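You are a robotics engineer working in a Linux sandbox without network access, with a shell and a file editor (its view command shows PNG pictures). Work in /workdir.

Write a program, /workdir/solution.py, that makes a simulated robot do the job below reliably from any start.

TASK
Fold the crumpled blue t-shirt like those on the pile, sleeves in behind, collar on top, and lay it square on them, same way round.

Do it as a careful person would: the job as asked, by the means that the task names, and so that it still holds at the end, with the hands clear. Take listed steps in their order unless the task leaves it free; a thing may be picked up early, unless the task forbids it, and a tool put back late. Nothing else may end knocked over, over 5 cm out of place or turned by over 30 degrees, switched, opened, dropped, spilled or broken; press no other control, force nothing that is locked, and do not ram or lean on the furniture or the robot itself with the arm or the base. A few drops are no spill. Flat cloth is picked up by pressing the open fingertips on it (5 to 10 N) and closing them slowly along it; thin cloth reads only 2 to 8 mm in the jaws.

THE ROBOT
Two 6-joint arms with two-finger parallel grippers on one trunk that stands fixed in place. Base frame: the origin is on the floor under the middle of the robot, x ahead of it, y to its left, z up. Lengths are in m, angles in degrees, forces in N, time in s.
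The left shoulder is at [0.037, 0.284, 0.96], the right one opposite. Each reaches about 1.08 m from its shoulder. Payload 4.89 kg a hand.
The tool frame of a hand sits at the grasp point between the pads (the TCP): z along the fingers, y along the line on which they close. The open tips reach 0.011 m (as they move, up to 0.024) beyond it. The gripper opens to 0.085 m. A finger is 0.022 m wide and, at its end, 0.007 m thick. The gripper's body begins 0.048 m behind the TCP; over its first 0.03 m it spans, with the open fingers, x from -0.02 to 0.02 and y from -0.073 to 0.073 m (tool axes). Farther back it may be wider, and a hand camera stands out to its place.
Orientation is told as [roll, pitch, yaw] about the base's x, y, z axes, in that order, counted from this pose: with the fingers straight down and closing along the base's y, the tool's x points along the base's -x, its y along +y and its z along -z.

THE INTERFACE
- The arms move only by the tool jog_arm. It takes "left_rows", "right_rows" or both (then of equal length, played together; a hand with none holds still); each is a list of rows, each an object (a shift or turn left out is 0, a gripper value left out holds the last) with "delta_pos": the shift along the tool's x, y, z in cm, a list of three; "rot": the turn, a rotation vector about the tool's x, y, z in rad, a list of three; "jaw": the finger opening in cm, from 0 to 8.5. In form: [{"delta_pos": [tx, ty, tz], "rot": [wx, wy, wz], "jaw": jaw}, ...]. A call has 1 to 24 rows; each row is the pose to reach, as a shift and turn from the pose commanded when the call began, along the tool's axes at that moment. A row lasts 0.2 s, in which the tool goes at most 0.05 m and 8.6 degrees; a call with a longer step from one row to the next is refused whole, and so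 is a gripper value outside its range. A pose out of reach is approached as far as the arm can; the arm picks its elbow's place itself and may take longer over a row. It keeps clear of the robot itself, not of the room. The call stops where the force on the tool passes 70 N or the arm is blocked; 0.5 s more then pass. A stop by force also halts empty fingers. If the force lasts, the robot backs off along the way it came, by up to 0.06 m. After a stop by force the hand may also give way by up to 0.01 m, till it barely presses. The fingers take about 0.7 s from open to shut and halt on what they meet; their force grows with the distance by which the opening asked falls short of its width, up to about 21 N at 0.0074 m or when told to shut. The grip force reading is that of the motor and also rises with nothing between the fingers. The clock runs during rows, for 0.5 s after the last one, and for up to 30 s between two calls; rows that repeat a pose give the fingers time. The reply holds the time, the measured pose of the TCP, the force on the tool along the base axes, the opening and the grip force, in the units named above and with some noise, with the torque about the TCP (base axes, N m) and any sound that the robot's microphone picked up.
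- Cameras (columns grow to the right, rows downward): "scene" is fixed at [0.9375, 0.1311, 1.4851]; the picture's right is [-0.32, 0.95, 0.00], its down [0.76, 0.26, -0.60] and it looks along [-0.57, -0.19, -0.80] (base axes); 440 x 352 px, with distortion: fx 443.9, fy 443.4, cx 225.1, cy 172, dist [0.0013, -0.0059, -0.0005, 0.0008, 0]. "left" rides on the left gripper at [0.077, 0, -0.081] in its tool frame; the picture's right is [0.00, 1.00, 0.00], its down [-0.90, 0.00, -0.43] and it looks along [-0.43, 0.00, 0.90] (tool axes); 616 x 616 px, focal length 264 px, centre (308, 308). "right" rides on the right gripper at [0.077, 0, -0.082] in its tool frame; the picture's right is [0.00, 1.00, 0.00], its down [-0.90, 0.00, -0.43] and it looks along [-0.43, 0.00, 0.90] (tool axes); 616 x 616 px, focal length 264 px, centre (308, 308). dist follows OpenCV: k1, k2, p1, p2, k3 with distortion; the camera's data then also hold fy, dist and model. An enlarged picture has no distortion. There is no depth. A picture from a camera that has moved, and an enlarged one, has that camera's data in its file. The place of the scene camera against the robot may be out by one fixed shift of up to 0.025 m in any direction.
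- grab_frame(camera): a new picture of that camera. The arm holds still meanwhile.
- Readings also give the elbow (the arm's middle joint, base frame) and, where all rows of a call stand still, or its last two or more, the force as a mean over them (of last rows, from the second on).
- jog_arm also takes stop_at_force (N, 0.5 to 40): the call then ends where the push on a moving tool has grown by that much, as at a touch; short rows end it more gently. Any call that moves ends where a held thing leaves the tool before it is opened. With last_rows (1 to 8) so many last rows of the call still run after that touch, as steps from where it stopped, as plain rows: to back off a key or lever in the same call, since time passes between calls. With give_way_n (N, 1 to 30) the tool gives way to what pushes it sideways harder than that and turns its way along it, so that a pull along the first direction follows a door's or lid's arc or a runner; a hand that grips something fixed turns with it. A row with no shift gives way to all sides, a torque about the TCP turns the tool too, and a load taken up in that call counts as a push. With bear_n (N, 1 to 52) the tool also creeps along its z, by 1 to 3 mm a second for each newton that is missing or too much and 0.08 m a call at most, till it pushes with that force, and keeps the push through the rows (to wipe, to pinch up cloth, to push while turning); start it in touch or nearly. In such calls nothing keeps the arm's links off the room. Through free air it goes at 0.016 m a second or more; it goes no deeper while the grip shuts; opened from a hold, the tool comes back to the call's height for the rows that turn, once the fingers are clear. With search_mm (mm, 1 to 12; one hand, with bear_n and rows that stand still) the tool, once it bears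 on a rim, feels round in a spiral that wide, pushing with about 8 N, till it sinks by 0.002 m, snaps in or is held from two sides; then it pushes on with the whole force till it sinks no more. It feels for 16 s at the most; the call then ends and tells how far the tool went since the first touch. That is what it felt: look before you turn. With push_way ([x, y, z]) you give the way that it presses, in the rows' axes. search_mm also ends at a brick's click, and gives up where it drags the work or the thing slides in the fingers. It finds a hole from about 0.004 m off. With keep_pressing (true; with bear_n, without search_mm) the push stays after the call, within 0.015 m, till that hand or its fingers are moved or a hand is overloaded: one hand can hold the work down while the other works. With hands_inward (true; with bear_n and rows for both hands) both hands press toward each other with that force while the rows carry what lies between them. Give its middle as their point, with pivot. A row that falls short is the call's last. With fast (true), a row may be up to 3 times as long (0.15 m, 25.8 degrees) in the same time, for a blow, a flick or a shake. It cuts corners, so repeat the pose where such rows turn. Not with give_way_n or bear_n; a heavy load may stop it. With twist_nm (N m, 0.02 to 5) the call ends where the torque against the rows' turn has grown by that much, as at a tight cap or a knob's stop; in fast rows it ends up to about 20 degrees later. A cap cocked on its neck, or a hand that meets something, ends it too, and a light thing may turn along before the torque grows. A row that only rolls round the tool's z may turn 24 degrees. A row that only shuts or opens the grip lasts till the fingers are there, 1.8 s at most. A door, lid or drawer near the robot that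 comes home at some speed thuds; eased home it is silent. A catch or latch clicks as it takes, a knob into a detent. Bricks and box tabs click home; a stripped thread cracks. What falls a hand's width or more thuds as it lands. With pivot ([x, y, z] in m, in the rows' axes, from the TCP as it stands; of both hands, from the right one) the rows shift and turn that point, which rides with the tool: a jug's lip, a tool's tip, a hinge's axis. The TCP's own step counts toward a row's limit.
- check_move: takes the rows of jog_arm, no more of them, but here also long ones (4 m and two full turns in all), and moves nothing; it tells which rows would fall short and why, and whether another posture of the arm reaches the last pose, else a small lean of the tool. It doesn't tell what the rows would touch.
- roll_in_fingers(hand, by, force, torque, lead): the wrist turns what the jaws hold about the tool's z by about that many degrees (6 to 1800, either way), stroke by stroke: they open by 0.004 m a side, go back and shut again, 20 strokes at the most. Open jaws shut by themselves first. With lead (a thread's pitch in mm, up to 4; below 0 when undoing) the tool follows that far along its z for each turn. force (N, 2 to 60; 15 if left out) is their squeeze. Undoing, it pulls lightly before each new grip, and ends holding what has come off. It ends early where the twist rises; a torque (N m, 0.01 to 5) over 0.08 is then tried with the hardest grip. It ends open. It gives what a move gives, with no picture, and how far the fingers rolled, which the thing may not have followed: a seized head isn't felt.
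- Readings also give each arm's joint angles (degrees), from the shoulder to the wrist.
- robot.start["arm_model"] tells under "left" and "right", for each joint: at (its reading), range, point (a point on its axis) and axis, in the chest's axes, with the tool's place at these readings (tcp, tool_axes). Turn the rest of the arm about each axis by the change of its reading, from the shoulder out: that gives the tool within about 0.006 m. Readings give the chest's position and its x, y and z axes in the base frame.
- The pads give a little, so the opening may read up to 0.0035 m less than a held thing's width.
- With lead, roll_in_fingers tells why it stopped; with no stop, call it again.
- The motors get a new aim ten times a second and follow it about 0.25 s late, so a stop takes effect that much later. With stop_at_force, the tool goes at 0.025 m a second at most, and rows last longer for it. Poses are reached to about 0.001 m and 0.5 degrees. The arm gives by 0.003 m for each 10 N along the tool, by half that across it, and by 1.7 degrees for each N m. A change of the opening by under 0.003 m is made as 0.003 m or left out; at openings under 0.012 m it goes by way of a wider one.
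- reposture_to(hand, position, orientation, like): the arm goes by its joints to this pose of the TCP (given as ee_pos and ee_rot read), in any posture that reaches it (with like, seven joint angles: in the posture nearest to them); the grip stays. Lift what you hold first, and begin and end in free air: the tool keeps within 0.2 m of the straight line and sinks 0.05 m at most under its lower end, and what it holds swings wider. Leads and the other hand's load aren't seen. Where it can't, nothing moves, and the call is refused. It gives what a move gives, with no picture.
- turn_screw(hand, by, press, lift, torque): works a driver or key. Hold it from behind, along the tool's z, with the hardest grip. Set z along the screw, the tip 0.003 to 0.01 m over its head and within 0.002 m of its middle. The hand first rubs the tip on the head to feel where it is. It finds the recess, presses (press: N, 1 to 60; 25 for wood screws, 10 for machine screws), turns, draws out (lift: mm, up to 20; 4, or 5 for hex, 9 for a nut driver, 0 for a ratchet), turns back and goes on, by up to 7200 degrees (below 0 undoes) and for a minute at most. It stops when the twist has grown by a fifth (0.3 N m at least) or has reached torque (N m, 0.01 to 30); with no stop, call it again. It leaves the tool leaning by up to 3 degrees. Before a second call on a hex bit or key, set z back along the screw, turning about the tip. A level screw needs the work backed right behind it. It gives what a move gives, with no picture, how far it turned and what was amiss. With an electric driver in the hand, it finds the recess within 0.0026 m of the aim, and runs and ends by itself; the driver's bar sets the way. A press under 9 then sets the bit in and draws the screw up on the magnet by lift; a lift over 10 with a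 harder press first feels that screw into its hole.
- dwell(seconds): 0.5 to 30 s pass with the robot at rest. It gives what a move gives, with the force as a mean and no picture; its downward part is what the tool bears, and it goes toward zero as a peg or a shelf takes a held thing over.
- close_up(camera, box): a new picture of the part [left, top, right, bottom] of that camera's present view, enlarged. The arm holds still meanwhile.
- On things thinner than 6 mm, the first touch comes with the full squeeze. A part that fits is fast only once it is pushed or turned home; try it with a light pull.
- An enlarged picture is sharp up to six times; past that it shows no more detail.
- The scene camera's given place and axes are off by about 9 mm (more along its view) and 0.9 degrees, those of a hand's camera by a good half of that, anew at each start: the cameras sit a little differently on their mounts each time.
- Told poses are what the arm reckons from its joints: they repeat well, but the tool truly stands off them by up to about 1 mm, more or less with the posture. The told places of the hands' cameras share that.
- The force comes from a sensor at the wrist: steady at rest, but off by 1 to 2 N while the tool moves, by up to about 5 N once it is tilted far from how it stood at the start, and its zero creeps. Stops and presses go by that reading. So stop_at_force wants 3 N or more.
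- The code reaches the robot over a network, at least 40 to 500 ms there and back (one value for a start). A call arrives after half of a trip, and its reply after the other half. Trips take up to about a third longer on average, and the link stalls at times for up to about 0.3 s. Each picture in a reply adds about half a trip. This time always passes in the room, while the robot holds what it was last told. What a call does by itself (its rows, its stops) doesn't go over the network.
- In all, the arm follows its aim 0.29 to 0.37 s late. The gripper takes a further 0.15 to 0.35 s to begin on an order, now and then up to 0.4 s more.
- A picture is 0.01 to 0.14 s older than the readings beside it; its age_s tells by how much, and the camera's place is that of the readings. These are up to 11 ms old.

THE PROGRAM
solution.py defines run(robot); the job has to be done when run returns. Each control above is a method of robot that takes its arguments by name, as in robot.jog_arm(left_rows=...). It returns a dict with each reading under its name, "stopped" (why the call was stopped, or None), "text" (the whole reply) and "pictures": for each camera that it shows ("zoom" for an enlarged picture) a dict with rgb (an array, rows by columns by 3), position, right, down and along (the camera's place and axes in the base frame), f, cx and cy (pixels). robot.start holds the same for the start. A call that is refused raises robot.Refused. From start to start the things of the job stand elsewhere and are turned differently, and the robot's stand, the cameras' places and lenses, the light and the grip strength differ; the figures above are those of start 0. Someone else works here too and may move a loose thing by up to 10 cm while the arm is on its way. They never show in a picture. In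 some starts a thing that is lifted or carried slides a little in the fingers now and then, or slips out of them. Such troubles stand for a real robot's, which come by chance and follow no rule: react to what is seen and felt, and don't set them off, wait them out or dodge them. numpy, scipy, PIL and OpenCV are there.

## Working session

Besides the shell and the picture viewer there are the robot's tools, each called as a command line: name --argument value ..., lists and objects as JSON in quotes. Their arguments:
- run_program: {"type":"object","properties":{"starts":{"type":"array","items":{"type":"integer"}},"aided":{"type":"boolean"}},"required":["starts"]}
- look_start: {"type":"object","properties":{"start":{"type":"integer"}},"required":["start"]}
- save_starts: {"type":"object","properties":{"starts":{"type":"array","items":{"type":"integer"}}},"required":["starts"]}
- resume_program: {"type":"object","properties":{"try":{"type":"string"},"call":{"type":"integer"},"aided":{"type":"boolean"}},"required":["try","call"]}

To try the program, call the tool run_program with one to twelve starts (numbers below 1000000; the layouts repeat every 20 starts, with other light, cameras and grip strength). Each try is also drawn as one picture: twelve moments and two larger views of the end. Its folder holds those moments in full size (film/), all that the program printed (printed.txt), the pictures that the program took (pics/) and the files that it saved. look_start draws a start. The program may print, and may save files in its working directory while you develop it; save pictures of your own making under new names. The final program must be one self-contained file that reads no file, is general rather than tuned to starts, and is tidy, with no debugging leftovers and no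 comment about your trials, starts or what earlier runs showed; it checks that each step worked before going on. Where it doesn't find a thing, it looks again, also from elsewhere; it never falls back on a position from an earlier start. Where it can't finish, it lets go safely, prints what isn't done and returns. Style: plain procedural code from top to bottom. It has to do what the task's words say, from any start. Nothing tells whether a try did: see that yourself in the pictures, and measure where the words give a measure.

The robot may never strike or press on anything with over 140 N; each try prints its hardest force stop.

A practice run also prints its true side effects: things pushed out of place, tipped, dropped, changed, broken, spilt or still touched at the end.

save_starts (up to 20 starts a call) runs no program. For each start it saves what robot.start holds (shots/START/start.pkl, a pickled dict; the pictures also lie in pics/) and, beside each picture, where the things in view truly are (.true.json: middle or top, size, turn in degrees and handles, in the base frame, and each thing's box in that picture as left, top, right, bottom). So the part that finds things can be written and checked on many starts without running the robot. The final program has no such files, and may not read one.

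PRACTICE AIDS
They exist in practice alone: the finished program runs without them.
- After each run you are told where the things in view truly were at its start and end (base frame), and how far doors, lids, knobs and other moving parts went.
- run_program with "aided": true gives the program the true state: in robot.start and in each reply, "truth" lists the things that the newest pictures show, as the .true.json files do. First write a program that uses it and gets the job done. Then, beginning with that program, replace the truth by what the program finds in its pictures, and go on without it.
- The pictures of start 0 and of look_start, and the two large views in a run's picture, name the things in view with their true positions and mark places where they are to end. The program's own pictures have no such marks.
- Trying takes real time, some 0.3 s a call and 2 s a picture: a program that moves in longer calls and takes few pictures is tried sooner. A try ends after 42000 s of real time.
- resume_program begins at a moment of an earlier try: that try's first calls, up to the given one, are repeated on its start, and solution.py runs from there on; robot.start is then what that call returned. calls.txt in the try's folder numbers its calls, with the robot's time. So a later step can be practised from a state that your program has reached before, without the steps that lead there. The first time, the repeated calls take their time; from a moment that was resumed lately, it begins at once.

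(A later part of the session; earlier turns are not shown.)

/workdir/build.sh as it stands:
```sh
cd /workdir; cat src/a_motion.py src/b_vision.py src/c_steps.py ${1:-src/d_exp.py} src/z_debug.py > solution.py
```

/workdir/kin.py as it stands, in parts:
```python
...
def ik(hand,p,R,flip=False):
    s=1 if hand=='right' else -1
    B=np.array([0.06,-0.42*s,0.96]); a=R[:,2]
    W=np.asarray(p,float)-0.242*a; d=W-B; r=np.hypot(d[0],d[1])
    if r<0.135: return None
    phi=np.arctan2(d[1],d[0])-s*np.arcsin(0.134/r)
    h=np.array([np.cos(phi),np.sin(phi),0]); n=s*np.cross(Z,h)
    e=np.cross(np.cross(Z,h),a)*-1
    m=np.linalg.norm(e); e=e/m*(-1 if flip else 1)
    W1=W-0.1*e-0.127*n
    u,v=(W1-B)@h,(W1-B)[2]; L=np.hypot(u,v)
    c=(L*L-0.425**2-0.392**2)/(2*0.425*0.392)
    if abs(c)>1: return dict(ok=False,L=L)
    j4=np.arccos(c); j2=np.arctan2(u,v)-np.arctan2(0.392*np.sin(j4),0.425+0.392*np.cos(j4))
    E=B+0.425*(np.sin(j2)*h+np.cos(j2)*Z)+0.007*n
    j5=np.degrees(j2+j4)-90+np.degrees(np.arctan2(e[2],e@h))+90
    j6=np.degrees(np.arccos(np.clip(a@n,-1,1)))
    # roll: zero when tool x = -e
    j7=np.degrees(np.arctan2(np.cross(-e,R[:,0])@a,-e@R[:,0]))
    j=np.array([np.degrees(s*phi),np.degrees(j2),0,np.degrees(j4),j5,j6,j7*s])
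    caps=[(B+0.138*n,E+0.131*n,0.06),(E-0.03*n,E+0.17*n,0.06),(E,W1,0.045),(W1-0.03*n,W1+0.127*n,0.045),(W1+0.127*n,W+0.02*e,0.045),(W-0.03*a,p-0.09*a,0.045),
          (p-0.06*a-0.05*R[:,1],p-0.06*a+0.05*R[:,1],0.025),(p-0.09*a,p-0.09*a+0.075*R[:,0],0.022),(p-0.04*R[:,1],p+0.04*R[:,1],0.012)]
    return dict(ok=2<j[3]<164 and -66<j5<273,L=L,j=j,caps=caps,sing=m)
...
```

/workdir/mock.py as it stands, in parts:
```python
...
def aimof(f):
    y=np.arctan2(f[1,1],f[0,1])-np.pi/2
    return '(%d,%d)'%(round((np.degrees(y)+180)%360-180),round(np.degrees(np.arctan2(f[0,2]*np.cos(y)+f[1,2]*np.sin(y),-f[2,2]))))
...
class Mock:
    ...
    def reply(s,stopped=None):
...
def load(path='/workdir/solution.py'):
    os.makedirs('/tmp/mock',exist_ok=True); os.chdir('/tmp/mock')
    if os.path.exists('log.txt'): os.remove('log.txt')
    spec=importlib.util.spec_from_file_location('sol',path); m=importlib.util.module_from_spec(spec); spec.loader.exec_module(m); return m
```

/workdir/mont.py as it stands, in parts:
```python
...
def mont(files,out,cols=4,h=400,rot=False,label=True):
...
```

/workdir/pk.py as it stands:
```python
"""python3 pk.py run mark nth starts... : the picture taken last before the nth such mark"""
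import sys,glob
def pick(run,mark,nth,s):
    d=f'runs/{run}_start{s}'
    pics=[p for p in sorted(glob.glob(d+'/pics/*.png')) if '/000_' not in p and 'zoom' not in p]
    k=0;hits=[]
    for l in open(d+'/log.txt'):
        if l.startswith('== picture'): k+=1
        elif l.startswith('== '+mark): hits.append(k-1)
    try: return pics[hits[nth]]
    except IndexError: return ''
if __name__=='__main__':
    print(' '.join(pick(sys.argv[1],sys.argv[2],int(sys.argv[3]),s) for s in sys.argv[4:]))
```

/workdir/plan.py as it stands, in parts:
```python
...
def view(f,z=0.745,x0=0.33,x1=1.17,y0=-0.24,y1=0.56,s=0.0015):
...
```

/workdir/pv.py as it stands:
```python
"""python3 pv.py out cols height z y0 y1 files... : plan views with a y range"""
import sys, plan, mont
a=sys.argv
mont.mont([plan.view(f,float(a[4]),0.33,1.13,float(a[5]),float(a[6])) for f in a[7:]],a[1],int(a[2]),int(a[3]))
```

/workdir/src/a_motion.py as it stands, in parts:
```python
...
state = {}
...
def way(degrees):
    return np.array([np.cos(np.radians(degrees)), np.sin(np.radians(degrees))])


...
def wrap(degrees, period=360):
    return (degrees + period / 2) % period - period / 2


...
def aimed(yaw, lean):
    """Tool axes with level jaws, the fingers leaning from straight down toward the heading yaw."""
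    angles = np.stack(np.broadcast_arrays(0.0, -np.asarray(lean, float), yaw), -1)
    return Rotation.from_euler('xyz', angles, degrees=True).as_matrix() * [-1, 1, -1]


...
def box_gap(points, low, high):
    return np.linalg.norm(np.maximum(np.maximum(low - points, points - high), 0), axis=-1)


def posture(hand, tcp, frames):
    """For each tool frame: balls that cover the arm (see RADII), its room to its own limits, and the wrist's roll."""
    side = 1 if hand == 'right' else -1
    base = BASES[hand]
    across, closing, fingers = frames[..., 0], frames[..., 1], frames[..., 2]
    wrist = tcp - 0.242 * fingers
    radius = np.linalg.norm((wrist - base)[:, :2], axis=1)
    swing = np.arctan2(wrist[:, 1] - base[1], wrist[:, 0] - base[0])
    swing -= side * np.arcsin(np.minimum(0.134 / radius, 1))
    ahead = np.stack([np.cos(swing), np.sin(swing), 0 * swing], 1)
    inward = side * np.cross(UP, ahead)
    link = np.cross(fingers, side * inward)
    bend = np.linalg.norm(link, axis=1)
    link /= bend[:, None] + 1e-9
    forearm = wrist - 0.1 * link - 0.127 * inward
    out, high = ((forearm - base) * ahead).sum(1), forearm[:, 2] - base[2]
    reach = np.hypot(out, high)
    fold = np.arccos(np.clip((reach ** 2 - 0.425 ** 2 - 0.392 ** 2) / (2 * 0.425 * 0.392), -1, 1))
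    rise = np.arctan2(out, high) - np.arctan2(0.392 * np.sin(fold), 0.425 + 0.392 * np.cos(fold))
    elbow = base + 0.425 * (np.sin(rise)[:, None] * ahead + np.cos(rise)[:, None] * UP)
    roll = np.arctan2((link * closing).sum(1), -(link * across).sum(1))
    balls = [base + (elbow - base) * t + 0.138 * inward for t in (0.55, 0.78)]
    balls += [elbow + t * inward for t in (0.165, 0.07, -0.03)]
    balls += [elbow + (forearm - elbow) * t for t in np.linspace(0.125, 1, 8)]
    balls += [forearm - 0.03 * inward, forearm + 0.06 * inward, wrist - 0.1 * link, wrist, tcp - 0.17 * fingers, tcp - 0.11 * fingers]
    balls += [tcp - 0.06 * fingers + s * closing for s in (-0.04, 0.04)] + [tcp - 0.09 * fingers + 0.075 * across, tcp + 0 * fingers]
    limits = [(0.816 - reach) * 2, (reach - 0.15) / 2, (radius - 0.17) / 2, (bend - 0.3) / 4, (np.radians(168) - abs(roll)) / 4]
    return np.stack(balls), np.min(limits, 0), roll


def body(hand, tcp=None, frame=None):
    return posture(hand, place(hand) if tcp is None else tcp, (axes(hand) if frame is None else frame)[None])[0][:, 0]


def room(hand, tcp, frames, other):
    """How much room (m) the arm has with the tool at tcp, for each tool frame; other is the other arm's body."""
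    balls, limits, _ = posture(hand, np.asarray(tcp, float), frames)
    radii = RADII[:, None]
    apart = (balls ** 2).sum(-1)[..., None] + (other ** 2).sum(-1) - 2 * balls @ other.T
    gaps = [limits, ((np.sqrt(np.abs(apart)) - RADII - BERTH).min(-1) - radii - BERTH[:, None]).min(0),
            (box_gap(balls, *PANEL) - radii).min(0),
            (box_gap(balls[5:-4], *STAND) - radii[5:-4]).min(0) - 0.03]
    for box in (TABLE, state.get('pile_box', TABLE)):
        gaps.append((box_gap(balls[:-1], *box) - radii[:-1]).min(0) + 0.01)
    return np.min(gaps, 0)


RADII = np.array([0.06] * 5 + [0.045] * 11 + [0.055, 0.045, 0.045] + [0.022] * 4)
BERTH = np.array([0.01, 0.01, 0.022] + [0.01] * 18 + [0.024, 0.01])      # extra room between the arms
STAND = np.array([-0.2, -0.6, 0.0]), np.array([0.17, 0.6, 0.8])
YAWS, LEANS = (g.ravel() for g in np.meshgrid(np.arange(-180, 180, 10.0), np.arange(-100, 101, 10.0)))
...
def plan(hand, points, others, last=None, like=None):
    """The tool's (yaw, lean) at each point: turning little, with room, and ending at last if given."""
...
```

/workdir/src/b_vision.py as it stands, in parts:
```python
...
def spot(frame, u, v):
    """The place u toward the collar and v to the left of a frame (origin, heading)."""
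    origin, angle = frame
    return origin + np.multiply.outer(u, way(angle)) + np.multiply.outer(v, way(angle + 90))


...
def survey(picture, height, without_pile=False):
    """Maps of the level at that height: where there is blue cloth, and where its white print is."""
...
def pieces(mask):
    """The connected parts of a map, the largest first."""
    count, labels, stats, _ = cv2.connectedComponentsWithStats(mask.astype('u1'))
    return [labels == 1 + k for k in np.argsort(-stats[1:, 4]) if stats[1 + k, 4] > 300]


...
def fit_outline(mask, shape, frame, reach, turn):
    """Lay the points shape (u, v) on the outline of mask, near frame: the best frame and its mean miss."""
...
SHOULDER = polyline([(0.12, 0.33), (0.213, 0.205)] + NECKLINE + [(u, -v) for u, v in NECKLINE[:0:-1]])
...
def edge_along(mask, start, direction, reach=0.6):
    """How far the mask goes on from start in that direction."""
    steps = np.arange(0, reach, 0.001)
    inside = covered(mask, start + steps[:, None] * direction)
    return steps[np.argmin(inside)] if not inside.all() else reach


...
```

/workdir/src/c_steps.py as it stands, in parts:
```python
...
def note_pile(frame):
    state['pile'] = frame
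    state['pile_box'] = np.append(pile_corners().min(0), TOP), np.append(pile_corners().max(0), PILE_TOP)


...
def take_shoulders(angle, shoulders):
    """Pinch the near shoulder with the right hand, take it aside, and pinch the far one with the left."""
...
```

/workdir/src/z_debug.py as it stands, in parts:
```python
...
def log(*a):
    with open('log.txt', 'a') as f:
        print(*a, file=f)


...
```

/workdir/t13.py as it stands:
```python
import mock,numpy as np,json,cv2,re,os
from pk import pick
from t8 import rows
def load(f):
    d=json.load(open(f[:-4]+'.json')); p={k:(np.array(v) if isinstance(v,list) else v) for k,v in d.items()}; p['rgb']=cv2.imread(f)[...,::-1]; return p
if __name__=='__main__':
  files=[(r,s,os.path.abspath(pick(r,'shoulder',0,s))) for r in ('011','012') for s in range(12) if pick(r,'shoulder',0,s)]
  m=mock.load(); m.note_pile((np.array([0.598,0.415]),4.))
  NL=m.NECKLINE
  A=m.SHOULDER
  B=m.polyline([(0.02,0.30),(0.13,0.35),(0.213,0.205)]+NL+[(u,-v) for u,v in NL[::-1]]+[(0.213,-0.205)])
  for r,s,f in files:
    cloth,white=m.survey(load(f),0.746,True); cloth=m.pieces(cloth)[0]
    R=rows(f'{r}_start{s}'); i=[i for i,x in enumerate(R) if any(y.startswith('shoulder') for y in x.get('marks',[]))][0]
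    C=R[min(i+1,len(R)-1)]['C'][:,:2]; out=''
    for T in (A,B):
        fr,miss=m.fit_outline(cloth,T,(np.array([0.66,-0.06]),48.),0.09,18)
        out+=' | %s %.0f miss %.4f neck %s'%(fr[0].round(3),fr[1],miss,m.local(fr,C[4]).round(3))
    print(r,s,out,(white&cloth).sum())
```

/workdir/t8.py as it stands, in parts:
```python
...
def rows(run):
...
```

```bash
cd /workdir && python3 pv.py v/a.jpg 4 460 0.746 -0.3 0.5 $(python3 pk.py 013 shoulder -1 0 2 3 4 5 6 9 10) && cat t1.py mock.py
```

```text
import mock, numpy as np, sys, inspect
W=(230,230,240)
def dry(case,home,verbose):
    m=mock.load()
    def poly(fr,pts): return m.spot(fr,*np.array(pts,float).T)
    def label(fr,z): return [(poly(fr,[(-.01,-.093),(-.01,.093),(.01,.093),(.01,-.093)]),z,W),(poly(fr,[(.025,-.012),(.025,.012),(.123,.025),(.123,-.025)]),z,W)]
    top=[(0,.24),(-.01,.285),(.13,.35),(.215,.205)]+m.NECKLINE
    def scene(s):
        names=[f.function for f in inspect.stack()]
        p=m.state.get('pile',home); pf=(m.spot(p,-0.089,0),p[1]); base=[(m.spot(pf,*m.FOLDED.T),0.779,mock.BLUE)]; out=base+label(pf,0.779)
        def tri(tip,d):
            tip=np.array(tip); d=m.way(d); e=np.array([-d[1],d[0]]); return [([tip,tip+0.2*d+0.1*e,tip+0.2*d-0.1*e],0.745,mock.BLUE)]
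        if 'find_stack' in names: return out
        if 'find_pile' in names: return out
        if 'take_diagonal' in names: return tri((0.56,0.04),25)+out
        if 'spread' in names and s.n>22: return [(poly((np.array([0.69,-0.05]),50.),[(-.2,0.05),(-.2,.24)]+m.mirrored(top)[:-3]+[(0.1,-0.27)]),0.745,mock.BLUE)]+out
        if 'fold_sides' in names:
            pf=(m.spot(pf,0.006,-0.09),pf[1]); return base+[(poly(pf,m.mirrored([(-.082,0),(-.082,.24)]+top)),0.787,mock.BLUE)]+label(pf,0.787)
        if 'take_cross' in names:
            fr=(m.spot(p,-0.04,-0.075),p[1]); return base+[(poly(fr,m.mirrored([(-.16,0),(-.16,.22)]+top)),0.78,mock.BLUE)]+label(fr,0.78)
        if 'find_front' in names: return out
        return tri((0.69,0.06),270)+out
    r=mock.Mock(case,scene,verbose=verbose)
    m.run(r); print('case',case,'think %.0f t %.0f'%(r.think,r.t)); 
    L=open('log.txt').read()
    print(''.join(l for l in open('log.txt') if not l.startswith('#') and 'picture' not in l and (verbose or 'Traceback' in L or 'tight' in l)),end='')
if __name__=='__main__':
    piles=[(np.array([0.7,0.515]),-3.),(np.array([0.69,0.6]),14.),(np.array([0.69,0.55]),3.)]
    for k,c in enumerate(map(int,sys.argv[2:])): dry(c,piles[c%3],k<int(sys.argv[1]))
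"""Kinematic stand-in for the robot: checks row limits, reach and clearances, draws flat polygons."""
import numpy as np, cv2, pickle, sys, os, importlib.util, time
from scipy.spatial.transform import Rotation as Rot
import kin
def aimof(f):
    y=np.arctan2(f[1,1],f[0,1])-np.pi/2
    return '(%d,%d)'%(round((np.degrees(y)+180)%360-180),round(np.degrees(np.arctan2(f[0,2]*np.cos(y)+f[1,2]*np.sin(y),-f[2,2]))))
class Refused(Exception): pass
class Mock:
    Refused=Refused
    def __init__(s,i=0,scene=None,verbose=True):
        s.start=pickle.load(open(f'/workdir/shots/{i}/start.pkl','rb'))
        s.p={h:np.array(s.start[h+'_ee_pos']) for h in ('left','right')}
        s.R={h:kin.rpy(*s.start[h+'_ee_rot']) for h in s.p}
        s.w={h:0.085 for h in s.p}; s.t=0; s.n=0; s.scene=scene; s.verbose=verbose; s.truth=None; s.j={}; s.cpu=time.process_time(); s.think=0
    def reply(s,stopped=None):
        r={'stopped':stopped,'text':'','time_s':round(s.t,1),'pictures':{}}
        for h in s.p:
            r[h+'_ee_pos']=s.p[h].round(4).tolist()
            r[h+'_ee_rot']=Rot.from_matrix(s.R[h]@kin.DOWN).as_euler('xyz',degrees=True).round(1).tolist()
            r[h+'_force']=[0,0,0]; r[h+'_gripper_width']=s.w[h]; r[h+'_gripper_force']=20
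        if s.truth: r['truth']=s.truth(s)
        s.cpu=time.process_time()
        return r
    def jog_arm(s,left_rows=None,right_rows=None,fast=False,stop_at_force=None,**kw):
        s.think+=time.process_time()-s.cpu
        s.n+=1; rows={h:r for h,r in (('left',left_rows),('right',right_rows)) if r}
        n={len(r) for r in rows.values()}; assert len(n)==1; n=n.pop(); assert 1<=n<=24
        if stop_at_force==3: n=int(n*0.55+0.5)
        p0,R0=dict(s.p),dict(s.R); worst={}; k=3 if fast else 1
        def w(name,v,i):
            if name not in worst or v<worst[name][0]: worst[name]=(v,i)
        for i in range(n):
            for h,r in rows.items():
                p=p0[h]+R0[h]@np.array(r[i].get('delta_pos',[0,0,0]))/100; R=R0[h]@Rot.from_rotvec(r[i].get('rot',[0,0,0])).as_matrix()
                if np.linalg.norm(p-s.p[h])>0.05*k or np.degrees(Rot.from_matrix(R@s.R[h].T).magnitude())>8.6*k: raise Refused(f'row {i} too far')
                s.p[h],s.R[h]=p,R
                if 'jaw' in r[i]: assert 0<=r[i]['jaw']<=8.5; s.w[h]=max(0.003,r[i]['jaw']/100)
            K={h:kin.ik(h,s.p[h],s.R[h]) for h in s.p}
            for h in rows:
                q=K[h]
                if q is None: w(h+' inner',-1,i); continue
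                w(h+' reach',0.816-q['L']+0.012,i)
                if 'caps' not in q: continue
                w(h+' panel',kin.panel(q),i); w(h+' table',kin.table(q)+0.01,i)
                w(h+' stand',kin.boxdist(q['caps'][2:6],np.array([-0.2,-0.6,0]),np.array([0.17,0.6,0.8]))-0.02,i)
                w(h+' sing',(q['sing']-0.2)/4,i); w(h+' j7',(175-abs(q['j'][6]))/300,i); w(h+' j4',(164-q['j'][3])/300,i)
                if h in s.j: w(h+' jump',(45*k-abs(q['j']-s.j[h]).max())/300,i)
                s.j[h]=q['j']
            if all(q and 'caps' in q for q in K.values()): w('arms',kin.armdist(K['left'],K['right'])-0.01,i)
        s.t+=0.2*n+0.9+(1.2 if n==1 else 0)+(0.8 if stop_at_force else 0)
        bad={a:(round(float(v),3),i) for a,(v,i) in worst.items() if v<0.014}
        if s.verbose or bad: print(s.n,'t=%.0f'%s.t,n,*[f'{h[0]}{s.p[h].round(2)}{aimof(s.R[h])}' for h in rows],'BAD '+str(bad) if bad else '')
        return s.reply('as much as was asked' if stop_at_force else None)
    def dwell(s,seconds): s.n+=1; s.t+=seconds; return s.reply()
    def picture(s,camera,box=None):
        s.n+=1; s.t+=0.4
        if camera=='scene': return {'pictures':{'scene':s.start['pictures']['scene']},'text':'','stopped':None}
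        R=s.R[camera]; pic={'position':s.p[camera]+R@[0.077,0,-0.081],'right':R@[0,1,0],'down':R@[-0.9025,0,-0.4307],'along':R@[-0.4307,0,0.9025],'f':263.7,'cx':308.,'cy':308.}
        if box is not None:
            z=616/max(box[2]-box[0],box[3]-box[1]); pic.update(f=263.7*z,cx=(308-box[0])*z,cy=(308-box[1])*z)
        u,v=np.meshgrid(np.arange(616),np.arange(616))
        d=pic['along']+((u-pic['cx'])/pic['f'])[...,None]*pic['right']+((v-pic['cy'])/pic['f'])[...,None]*pic['down']
        im=np.zeros((616,616,3),'u1'); im[:]=(150,145,130)
        def paint(poly,z,col):
            t=(z-pic['position'][2])/d[...,2]; P=pic['position'][:2]+d[...,:2]*t[...,None]
            m=np.zeros((1400,1600),'u1'); cv2.fillPoly(m,[((np.array(poly)[:,::-1]+[0.4,0])*1000).astype('i4')],1)
            k=cv2.remap(m,((P[...,1]+0.4)*1000).astype('f4'),(P[...,0]*1000).astype('f4'),cv2.INTER_NEAREST)
            im[(k>0)&(t>0)]=col
        paint([(0.41,-0.2),(1.21,-0.2),(1.21,1),(0.41,1)],0.74,(90,120,97))
        for item in s.scene(s): paint(*item)
        pic['rgb']=im; s.cpu=time.process_time()
        return {'pictures':{'zoom' if box is not None else camera:pic},'text':'','stopped':None}
    def grab_frame(s,camera): return s.picture(camera)
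    def close_up(s,camera,box): return s.picture(camera,box)
    def check_move(s,**kw): return {'text':''}
BLUE=(60,78,105)
def load(path='/workdir/solution.py'):
    os.makedirs('/tmp/mock',exist_ok=True); os.chdir('/tmp/mock')
    if os.path.exists('log.txt'): os.remove('log.txt')
    spec=importlib.util.spec_from_file_location('sol',path); m=importlib.util.module_from_spec(spec); spec.loader.exec_module(m); return m
```

View /workdir/v/a.jpg

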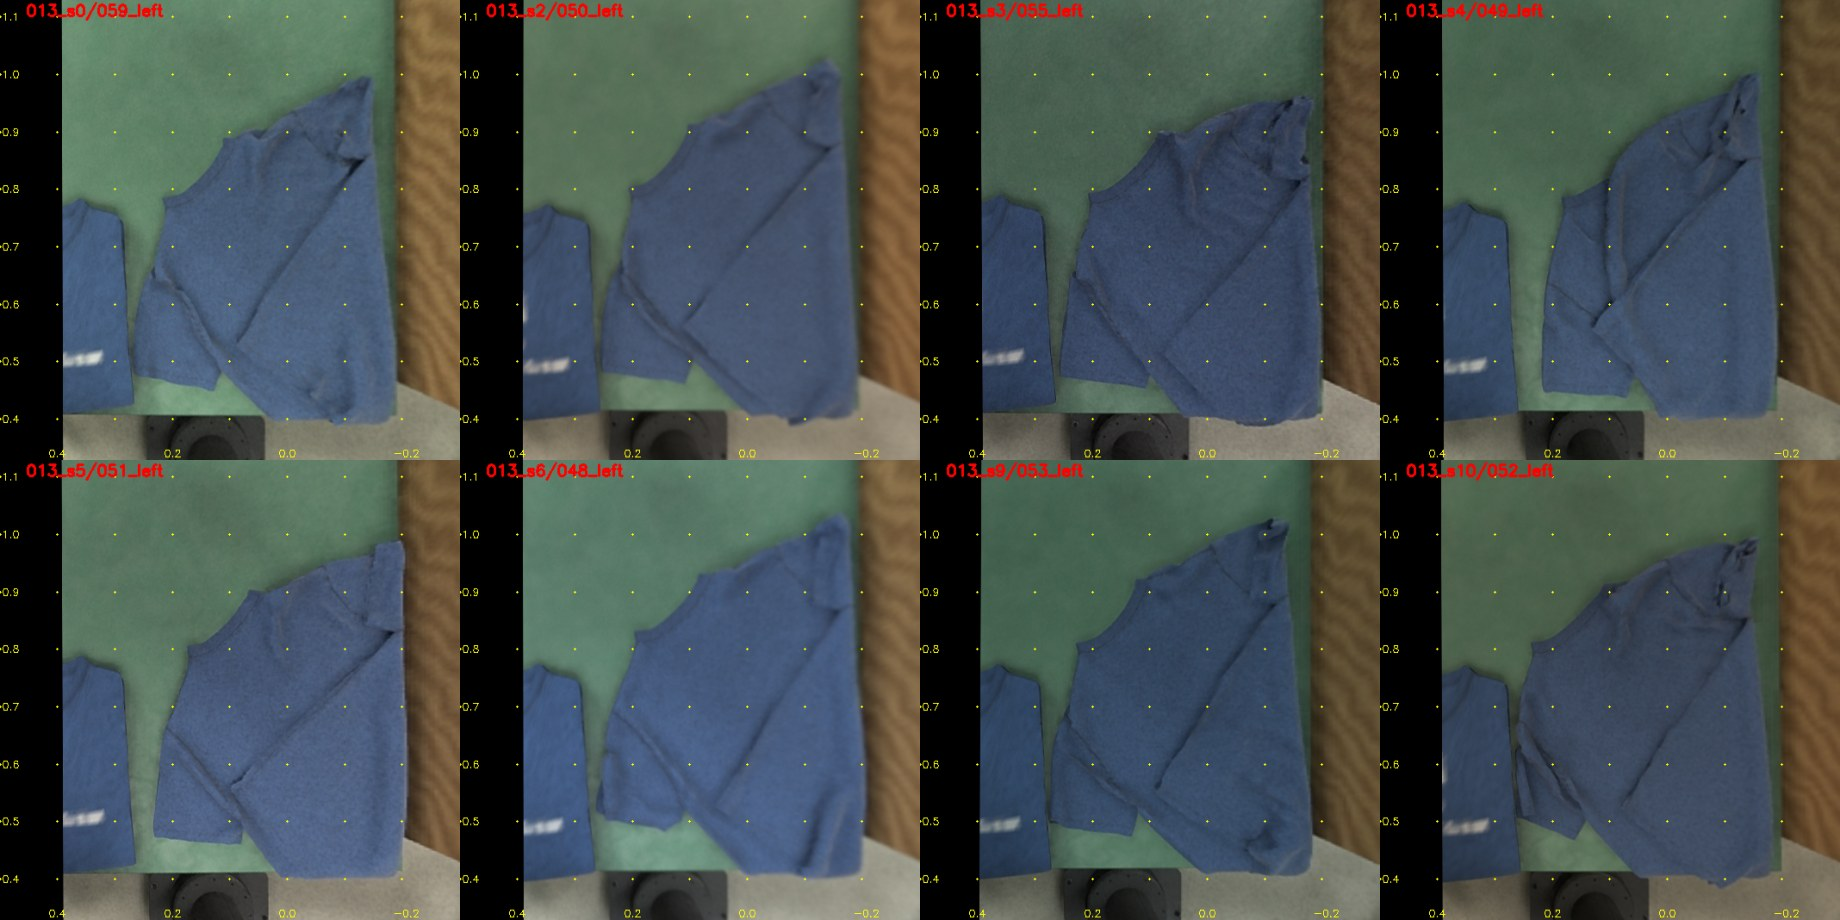

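```bash
cd /workdir && python3 pv.py v/a.jpg 4 460 0.785 -0.1 0.8 $(python3 pk.py 013 front 1 0 2 3 4 5 6 9) $(python3 pk.py 013 front 2 6); ls -la runs/013_start6/pics | tail -22
```

```text
-rw-r--r-- 1 agent agent    195 Jan  1  1970 027_right.json
-rw-r--r-- 1 agent agent 427739 Jan  1  1970 027_right.png
-rw-r--r-- 1 agent agent    194 Jan  1  1970 048_left.json
-rw-r--r-- 1 agent agent 467997 Jan  1  1970 048_left.png
-rw-r--r-- 1 agent agent    197 Jan  1  1970 074_left.json
-rw-r--r-- 1 agent agent 460635 Jan  1  1970 074_left.png
-rw-r--r-- 1 agent agent    195 Jan  1  1970 092_left.json
-rw-r--r-- 1 agent agent 461358 Jan  1  1970 092_left.png
-rw-r--r-- 1 agent agent    277 Jan  1  1970 106_scene.json
-rw-r--r-- 1 agent agent 203192 Jan  1  1970 106_scene.png
-rw-r--r-- 1 agent agent    277 Jan  1  1970 108_scene.json
-rw-r--r-- 1 agent agent 205334 Jan  1  1970 108_scene.png
-rw-r--r-- 1 agent agent    196 Jan  1  1970 115_left.json
-rw-r--r-- 1 agent agent 463819 Jan  1  1970 115_left.png
-rw-r--r-- 1 agent agent    196 Jan  1  1970 116_zoom.json
-rw-r--r-- 1 agent agent 432903 Jan  1  1970 116_zoom.png
-rw-r--r-- 1 agent agent    199 Jan  1  1970 123_left.json
-rw-r--r-- 1 agent agent 465650 Jan  1  1970 123_left.png
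-rw-r--r-- 1 agent agent    198 Jan  1  1970 130_left.json
-rw-r--r-- 1 agent agent 466892 Jan  1  1970 130_left.png
-rw-r--r-- 1 agent agent    196 Jan  1  1970 137_left.json
-rw-r--r-- 1 agent agent 467601 Jan  1  1970 137_left.png
```

View /workdir/v/a.jpg

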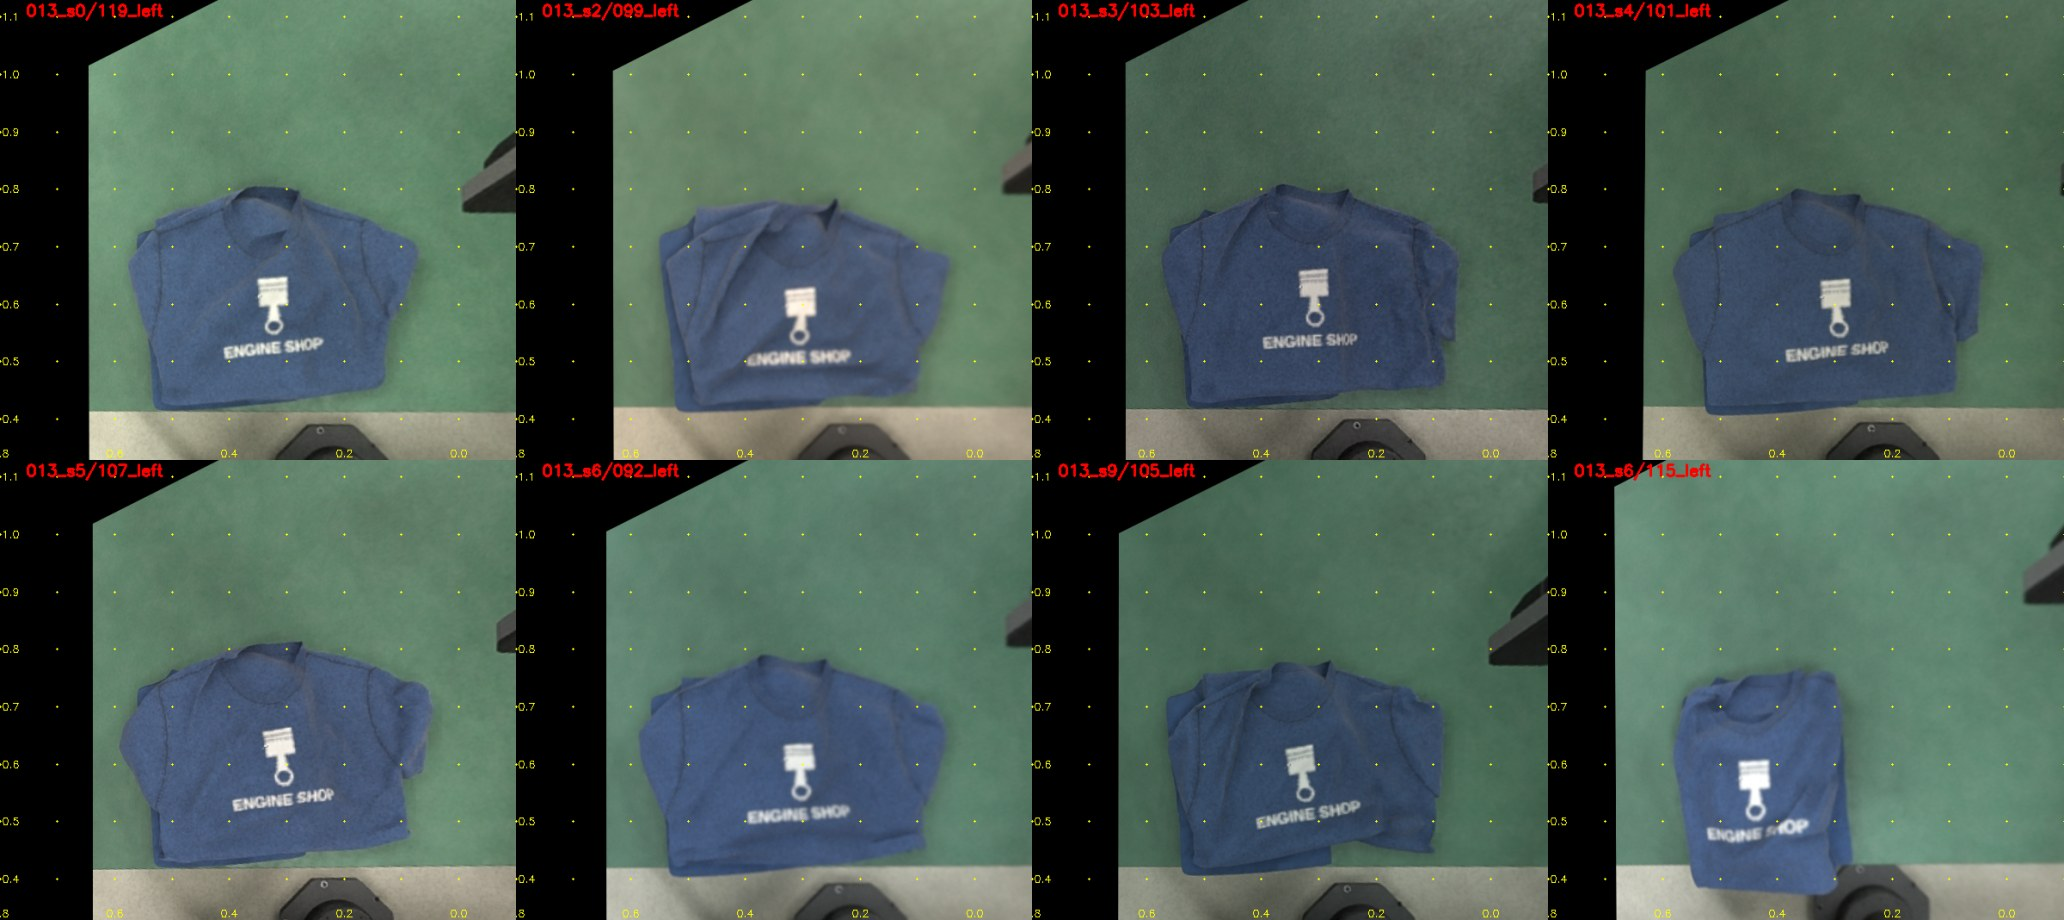

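```bash
cd /workdir && cat > t14.py <<'E'
import mock,kin,numpy as np,glob
from t8 import rows
m=mock.load(); m.state['reading']=mock.Mock(0).start
out=[]
for d in sorted(glob.glob('/workdir/runs/01[0-3]*')):
    for r in rows(d.split('/')[-1]):
        for h,p,a in (('left',r['L'],r['al']),('right',r['R'],r['ar'])):
            b=m.body(h,p,m.aimed(*eval(a)))
            g=m.box_gap(b,*m.TABLE); k=5+g[5:17].argmin()
            gp=m.box_gap(b,*m.PANEL)-m.RADII; kp=gp[:-1].argmin()
            out.append((g[k],k,gp[kp],kp,d[-11:],r['n'],h,p.round(2),a,b[k].round(3)))
out.sort(key=lambda o:o[0])
for o in out[:8]: print('table %.3f'%o[0],o[1],*o[4:])
out.sort(key=lambda o:o[2])
for o in out[:8]: print('panel %.3f'%o[2],o[3],*o[4:9])
E
python3 -W ignore t14.py; sed -n 40,46p runs/013_start11/calls.txt | cut -c1-200
```

```text
table 0.068 12 013_start11 44 right [ 0.6  -0.03  0.86] (-20,81) [ 0.434 -0.068  0.808]
table 0.080 12 /012_start4 44 left [ 0.96 -0.04  0.76] (110,-60) [0.83  0.295 0.82 ]
table 0.081 12 /012_start4 45 left [ 0.96 -0.04  0.76] (110,-60) [0.83  0.295 0.821]
table 0.085 12 /011_start9 41 left [ 1.   -0.11  0.79] (-30,59) [0.814 0.135 0.825]
table 0.085 12 /011_start9 42 left [ 1.   -0.11  0.79] (-30,59) [0.814 0.135 0.825]
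table 0.092 12 /012_start4 43 left [ 0.96 -0.04  0.77] (110,-60) [0.831 0.296 0.832]
table 0.092 12 /013_start6 43 right [0.62 0.02 0.84] (-0,70) [ 0.435 -0.11   0.832]
table 0.092 12 /013_start6 44 right [0.62 0.02 0.84] (-0,70) [ 0.435 -0.11   0.832]
panel -0.003 13 /012_start8 45 right [ 0.59 -0.08  0.84] (0,60)
panel -0.003 13 /012_start8 44 right [ 0.59 -0.08  0.84] (0,60)
panel -0.003 13 /012_start8 47 right [ 0.59 -0.08  0.84] (0,60)
panel -0.003 13 /012_start8 46 right [ 0.59 -0.08  0.84] (0,60)
panel -0.003 13 /012_start8 43 right [ 0.59 -0.08  0.84] (0,60)
panel 0.012 13 /012_start6 50 right [0.61 0.02 0.84] (0,60)
panel 0.012 13 /012_start6 49 right [0.61 0.02 0.84] (0,60)
panel 0.012 13 /012_start6 51 right [0.61 0.02 0.84] (0,60)
40 90.9 s jog_arm
41 94.1 s jog_arm
42 95.4 s jog_arm
43 96.3 s jog_arm
44 99.5 s jog_arm
```

```bash
cd /workdir && grep -E '^== (shoulder|tight|pinch)' runs/013_start11/log.txt; cat > t15.py <<'E'
import mock,kin,numpy as np,os
from t13 import load
from pk import pick
f=os.path.abspath(pick('013','shoulder',-1,11))
m=mock.load(); r=mock.Mock(11); m.state.update(robot=r,reading=r.start,n=0); m.note_pile(m.WORKPLACE)
r.p['left']=np.array([0.678,0.1616,1.279]); r.R['left']=m.aimed(-90,11); r.p['right']=np.array([0.29,-0.16,1.08]); r.R['right']=m.aimed(20,0); m.state['reading']=r.reply()
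cloth=m.pieces(m.survey(load(f),0.746,True)[0])[0]
frame=m.fit_outline(cloth,m.YOKE,(np.array([0.66,-0.06]),48.),0.09,18)[0]; frame,miss=m.fit_outline(cloth,m.SHOULDER,frame,0.01,3)
inner=m.spot(frame,0.14,np.array([0.19,-0.18]))
sh=[p+(min(0.095,m.edge_along(cloth,p,m.way(frame[1])))-0.018)*m.way(frame[1]) for p in inner]
pl=m.play
def play(poses,*a,**k):
    if 'right' in poses and poses['right'][-1][0][2]>0.82:
        for p,F in poses['right']: print('   ',p.round(3),mock.aimof(F),m.body('right',p,F)[12].round(3))
    return pl(poses,*a,**k)
m.play=play
m.take_shoulders(frame[1],sh)
E
python3 -W ignore t15.py
```

```text
== shoulder [ 0.599 -0.136] 32.3 0.0153 174
== pinch left [0.695 0.057] ((-70.0), (0.0)) z 0.0029
== pinch right [0.528 0.045] ((70.0), (-30.0)) z 0.0017
== shoulder [ 0.686 -0.079] 43.7 0.0039 0
== pinch right [0.699 0.196] ((-20.0), (30.0)) z 0.0009
1 t=3 11 r[0.69 0.2  0.78](-20,30) 
2 t=6 5 r[0.69 0.2  0.76](-20,30) 
3 t=8 6 r[0.69 0.2  0.76](-20,30) 
4 t=10 1 r[0.69 0.2  0.76](-20,30) 
5 t=12 1 r[0.69 0.2  0.78](-20,30) 
    [0.682 0.185 0.809] (-20,30) [0.582 0.067 0.992]
    [0.665 0.142 0.815] (-20,30) [0.561 0.024 0.997]
    [0.648 0.099 0.821] (-20,30) [ 0.54  -0.018  1.002]
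    [0.639 0.078 0.824] (-20,37) [ 0.514 -0.03   0.984]
    [0.632 0.059 0.826] (-20,44) [ 0.489 -0.039  0.959]
    [0.624 0.04  0.829] (-20,51) [ 0.467 -0.048  0.931]
    [0.617 0.021 0.832] (-20,58) [ 0.449 -0.056  0.899]
    [0.609 0.002 0.835] (-20,66) [ 0.436 -0.064  0.864]
    [ 0.601 -0.017  0.837] (-20,73) [ 0.429 -0.069  0.826]
    [ 0.594 -0.036  0.84 ] (-20,80) [ 0.429 -0.072  0.789]
6 t=15 10 r[ 0.59 -0.04  0.84](-20,80) BAD {'right table': (0.014, 9)}
7 t=18 10 l[ 0.93 -0.08  0.78](-30,40) 
8 t=21 5 l[ 0.93 -0.08  0.76](-30,40) 
9 t=23 6 l[ 0.93 -0.08  0.76](-30,40) 
10 t=25 1 l[ 0.93 -0.08  0.76](-30,40) 
11 t=28 1 l[ 0.93 -0.08  0.78](-30,40) 
```

```bash
cd /workdir && cp src/c_steps.py src/c_steps_013.py && python3 - <<'E'
import re
s=open('src/a_motion.py').read()
s=s.replace("balls += [forearm - 0.03 * inward,","balls += [forearm - 0.015 * inward,")
s=s.replace("RADII = np.array([0.06] * 5 + [0.045] * 11 + [0.055, 0.045, 0.045] + [0.022] * 4)","RADII = np.array([0.06] * 5 + [0.045] * 7 + [0.058] * 3 + [0.05, 0.055, 0.045, 0.045] + [0.022] * 4)")
s=s.replace("BERTH = np.array([0.01, 0.01, 0.022] + [0.01] * 18 + [0.024, 0.01])      # extra room between the arms",
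"BERTH = np.array([0.01, 0.01, 0.022] + [0.01] * 9 + [0.0] * 3 + [0.01] * 6 + [0.024, 0.01])      # extra room between the arms\nHEADROOM = np.array([0.012] * 17 + [-0.01] * 5)                                                # and over the table")
s=s.replace("gaps.append((box_gap(balls[:-1], *box) - radii[:-1]).min(0) + 0.01)","gaps.append((box_gap(balls[:-1], *box) - radii[:-1] - HEADROOM[:, None]).min(0))")
open('src/a_motion.py','w').write(s)
k=open('kin.py').read()
k=k.replace("(W1-0.03*n,W1+0.127*n,0.045)","(W1-0.015*n,W1+0.06*n,0.058)").replace("(W1+0.127*n,W+0.02*e,0.045)","(W1+0.127*n,W+0.02*e,0.05)")
open('kin.py','w').write(k)
E
sh build.sh; cat > t16.py <<'E'
import mock,numpy as np
m=mock.load(); m.state['reading']=mock.Mock(0).start
far=m.body('left')+9
def one(p,h='right',yaws=None):
    r=m.room(h,np.array(p),m.FRAMES,far)
    ok=(m.LEANS>=0)&(np.ones_like(r,bool) if yaws is None else np.min([abs(m.wrap(m.YAWS-y)) for y in yaws],0)<=10)
    sc=np.minimum(r,0.03)-1e-4*m.LEANS-(~ok); j=sc.argmax()
    return '%.3f(%d,%d)'%(r[j],m.YAWS[j],m.LEANS[j])
print('lay_front end')
for x in (0.72,0.75): print(x,[ (y,one((x,y,0.79))) for y in (0.03,0.06,0.09,0.12,0.15)])
print('cross far')
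for x in (0.76,0.79): print(x,[ (y,one((x,y,1.11))) for y in (0.05,0.1,0.15,0.25,0.28,0.31,0.33)])
print('cross pinch')
for x in (0.45,0.48,0.51): print(x,[ (y,one((x,y,0.765),yaws=(0,180)),one((x,y,0.765),yaws=(90,-90))) for y in (-0.04,-0.01,0.02)])
print('final near', [(y,one((0.45,y,0.81),yaws=(0,180)),one((0.45,y,0.81),yaws=(90,-90))) for y in (0.28,0.31)])
E
python3 -W ignore t16.py
```

```text
lay_front end
0.72 [(0.03, '0.024(-40,50)'), (0.06, '0.029(-30,50)'), (0.09, '0.030(-30,40)'), (0.12, '0.031(-20,40)'), (0.15, '0.030(-20,40)')]
0.75 [(0.03, '0.014(-40,50)'), (0.06, '0.017(-30,50)'), (0.09, '0.018(-30,40)'), (0.12, '0.018(-20,40)'), (0.15, '0.023(-30,50)')]
cross far
0.76 [(0.05, '0.035(-50,60)'), (0.1, '0.041(-40,50)'), (0.15, '0.036(-20,40)'), (0.25, '0.033(20,40)'), (0.28, '0.031(30,40)'), (0.31, '0.036(30,50)'), (0.33, '0.037(30,60)')]
0.79 [(0.05, '0.028(-30,70)'), (0.1, '0.032(-40,60)'), (0.15, '0.039(-20,50)'), (0.25, '0.034(10,50)'), (0.28, '0.031(10,60)'), (0.31, '0.027(20,70)'), (0.33, '0.019(30,70)')]
cross pinch
0.45 [(-0.04, '0.029(10,20)', '0.034(-100,30)'), (-0.01, '0.048(-10,30)', '0.034(-100,20)'), (0.02, '0.033(-10,20)', '0.030(-100,10)')]
0.48 [(-0.04, '0.032(10,30)', '0.031(-90,30)'), (-0.01, '0.051(-10,40)', '0.034(-80,20)'), (0.02, '0.041(-10,30)', '0.037(-100,20)')]
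0.51 [(-0.04, '0.029(10,40)', '0.034(-90,40)'), (-0.01, '0.030(-10,40)', '0.033(-90,30)'), (0.02, '0.036(-10,40)', '0.030(-90,20)')]
final near [(0.28, '0.103(-180,0)', '0.073(-100,0)'), (0.31, '0.102(-180,0)', '0.067(-100,0)')]
```

```bash
cd /workdir && cat > t17.py <<'E'
import mock,numpy as np,cv2,os,sys,re,plan,mont
from pk import pick
from t13 import load
run=sys.argv[1]; nth=int(sys.argv[2]); ims=[]
items=[]
for s in sys.argv[3:]:
    f=pick(run,'shoulder',nth,s)
    if not f: continue
    L=open(f'runs/{run}_start{s}/log.txt').read().split('\n')
    k=[i for i,l in enumerate(L) if l.startswith('== shoulder')][nth]
    n=[float(x) for x in re.findall(r'-?\d+\.?\d*',L[k])]
    P=[[float(x) for x in re.findall(r'-?\d+\.?\d*',l)[:2]] for l in L[k:] if l.startswith('== pinch')][:2]
    items.append((plan.view(f,0.746,0.33,1.13,-0.3,0.5),n,P))
m=mock.load()
px=lambda p:(int((0.5-p[1])/0.0015),int((1.13-p[0])/0.0015))
for im,n,P in items:
    for p in m.spot((np.array(n[:2]),n[2]),*m.SHOULDER.T): cv2.circle(im,px(p),1,(0,0,255),-1)
    for p in P: cv2.circle(im,px(p),4,(0,255,0),1)
    cv2.putText(im,str(n[3:]),(30,40),0,0.5,(0,0,255),1); ims.append(im)
mont.mont(ims,'/workdir/v/a.jpg',4,440)
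E
python3 -W ignore t17.py 013 1 1 7 8 11
```

```text
(no output)
```

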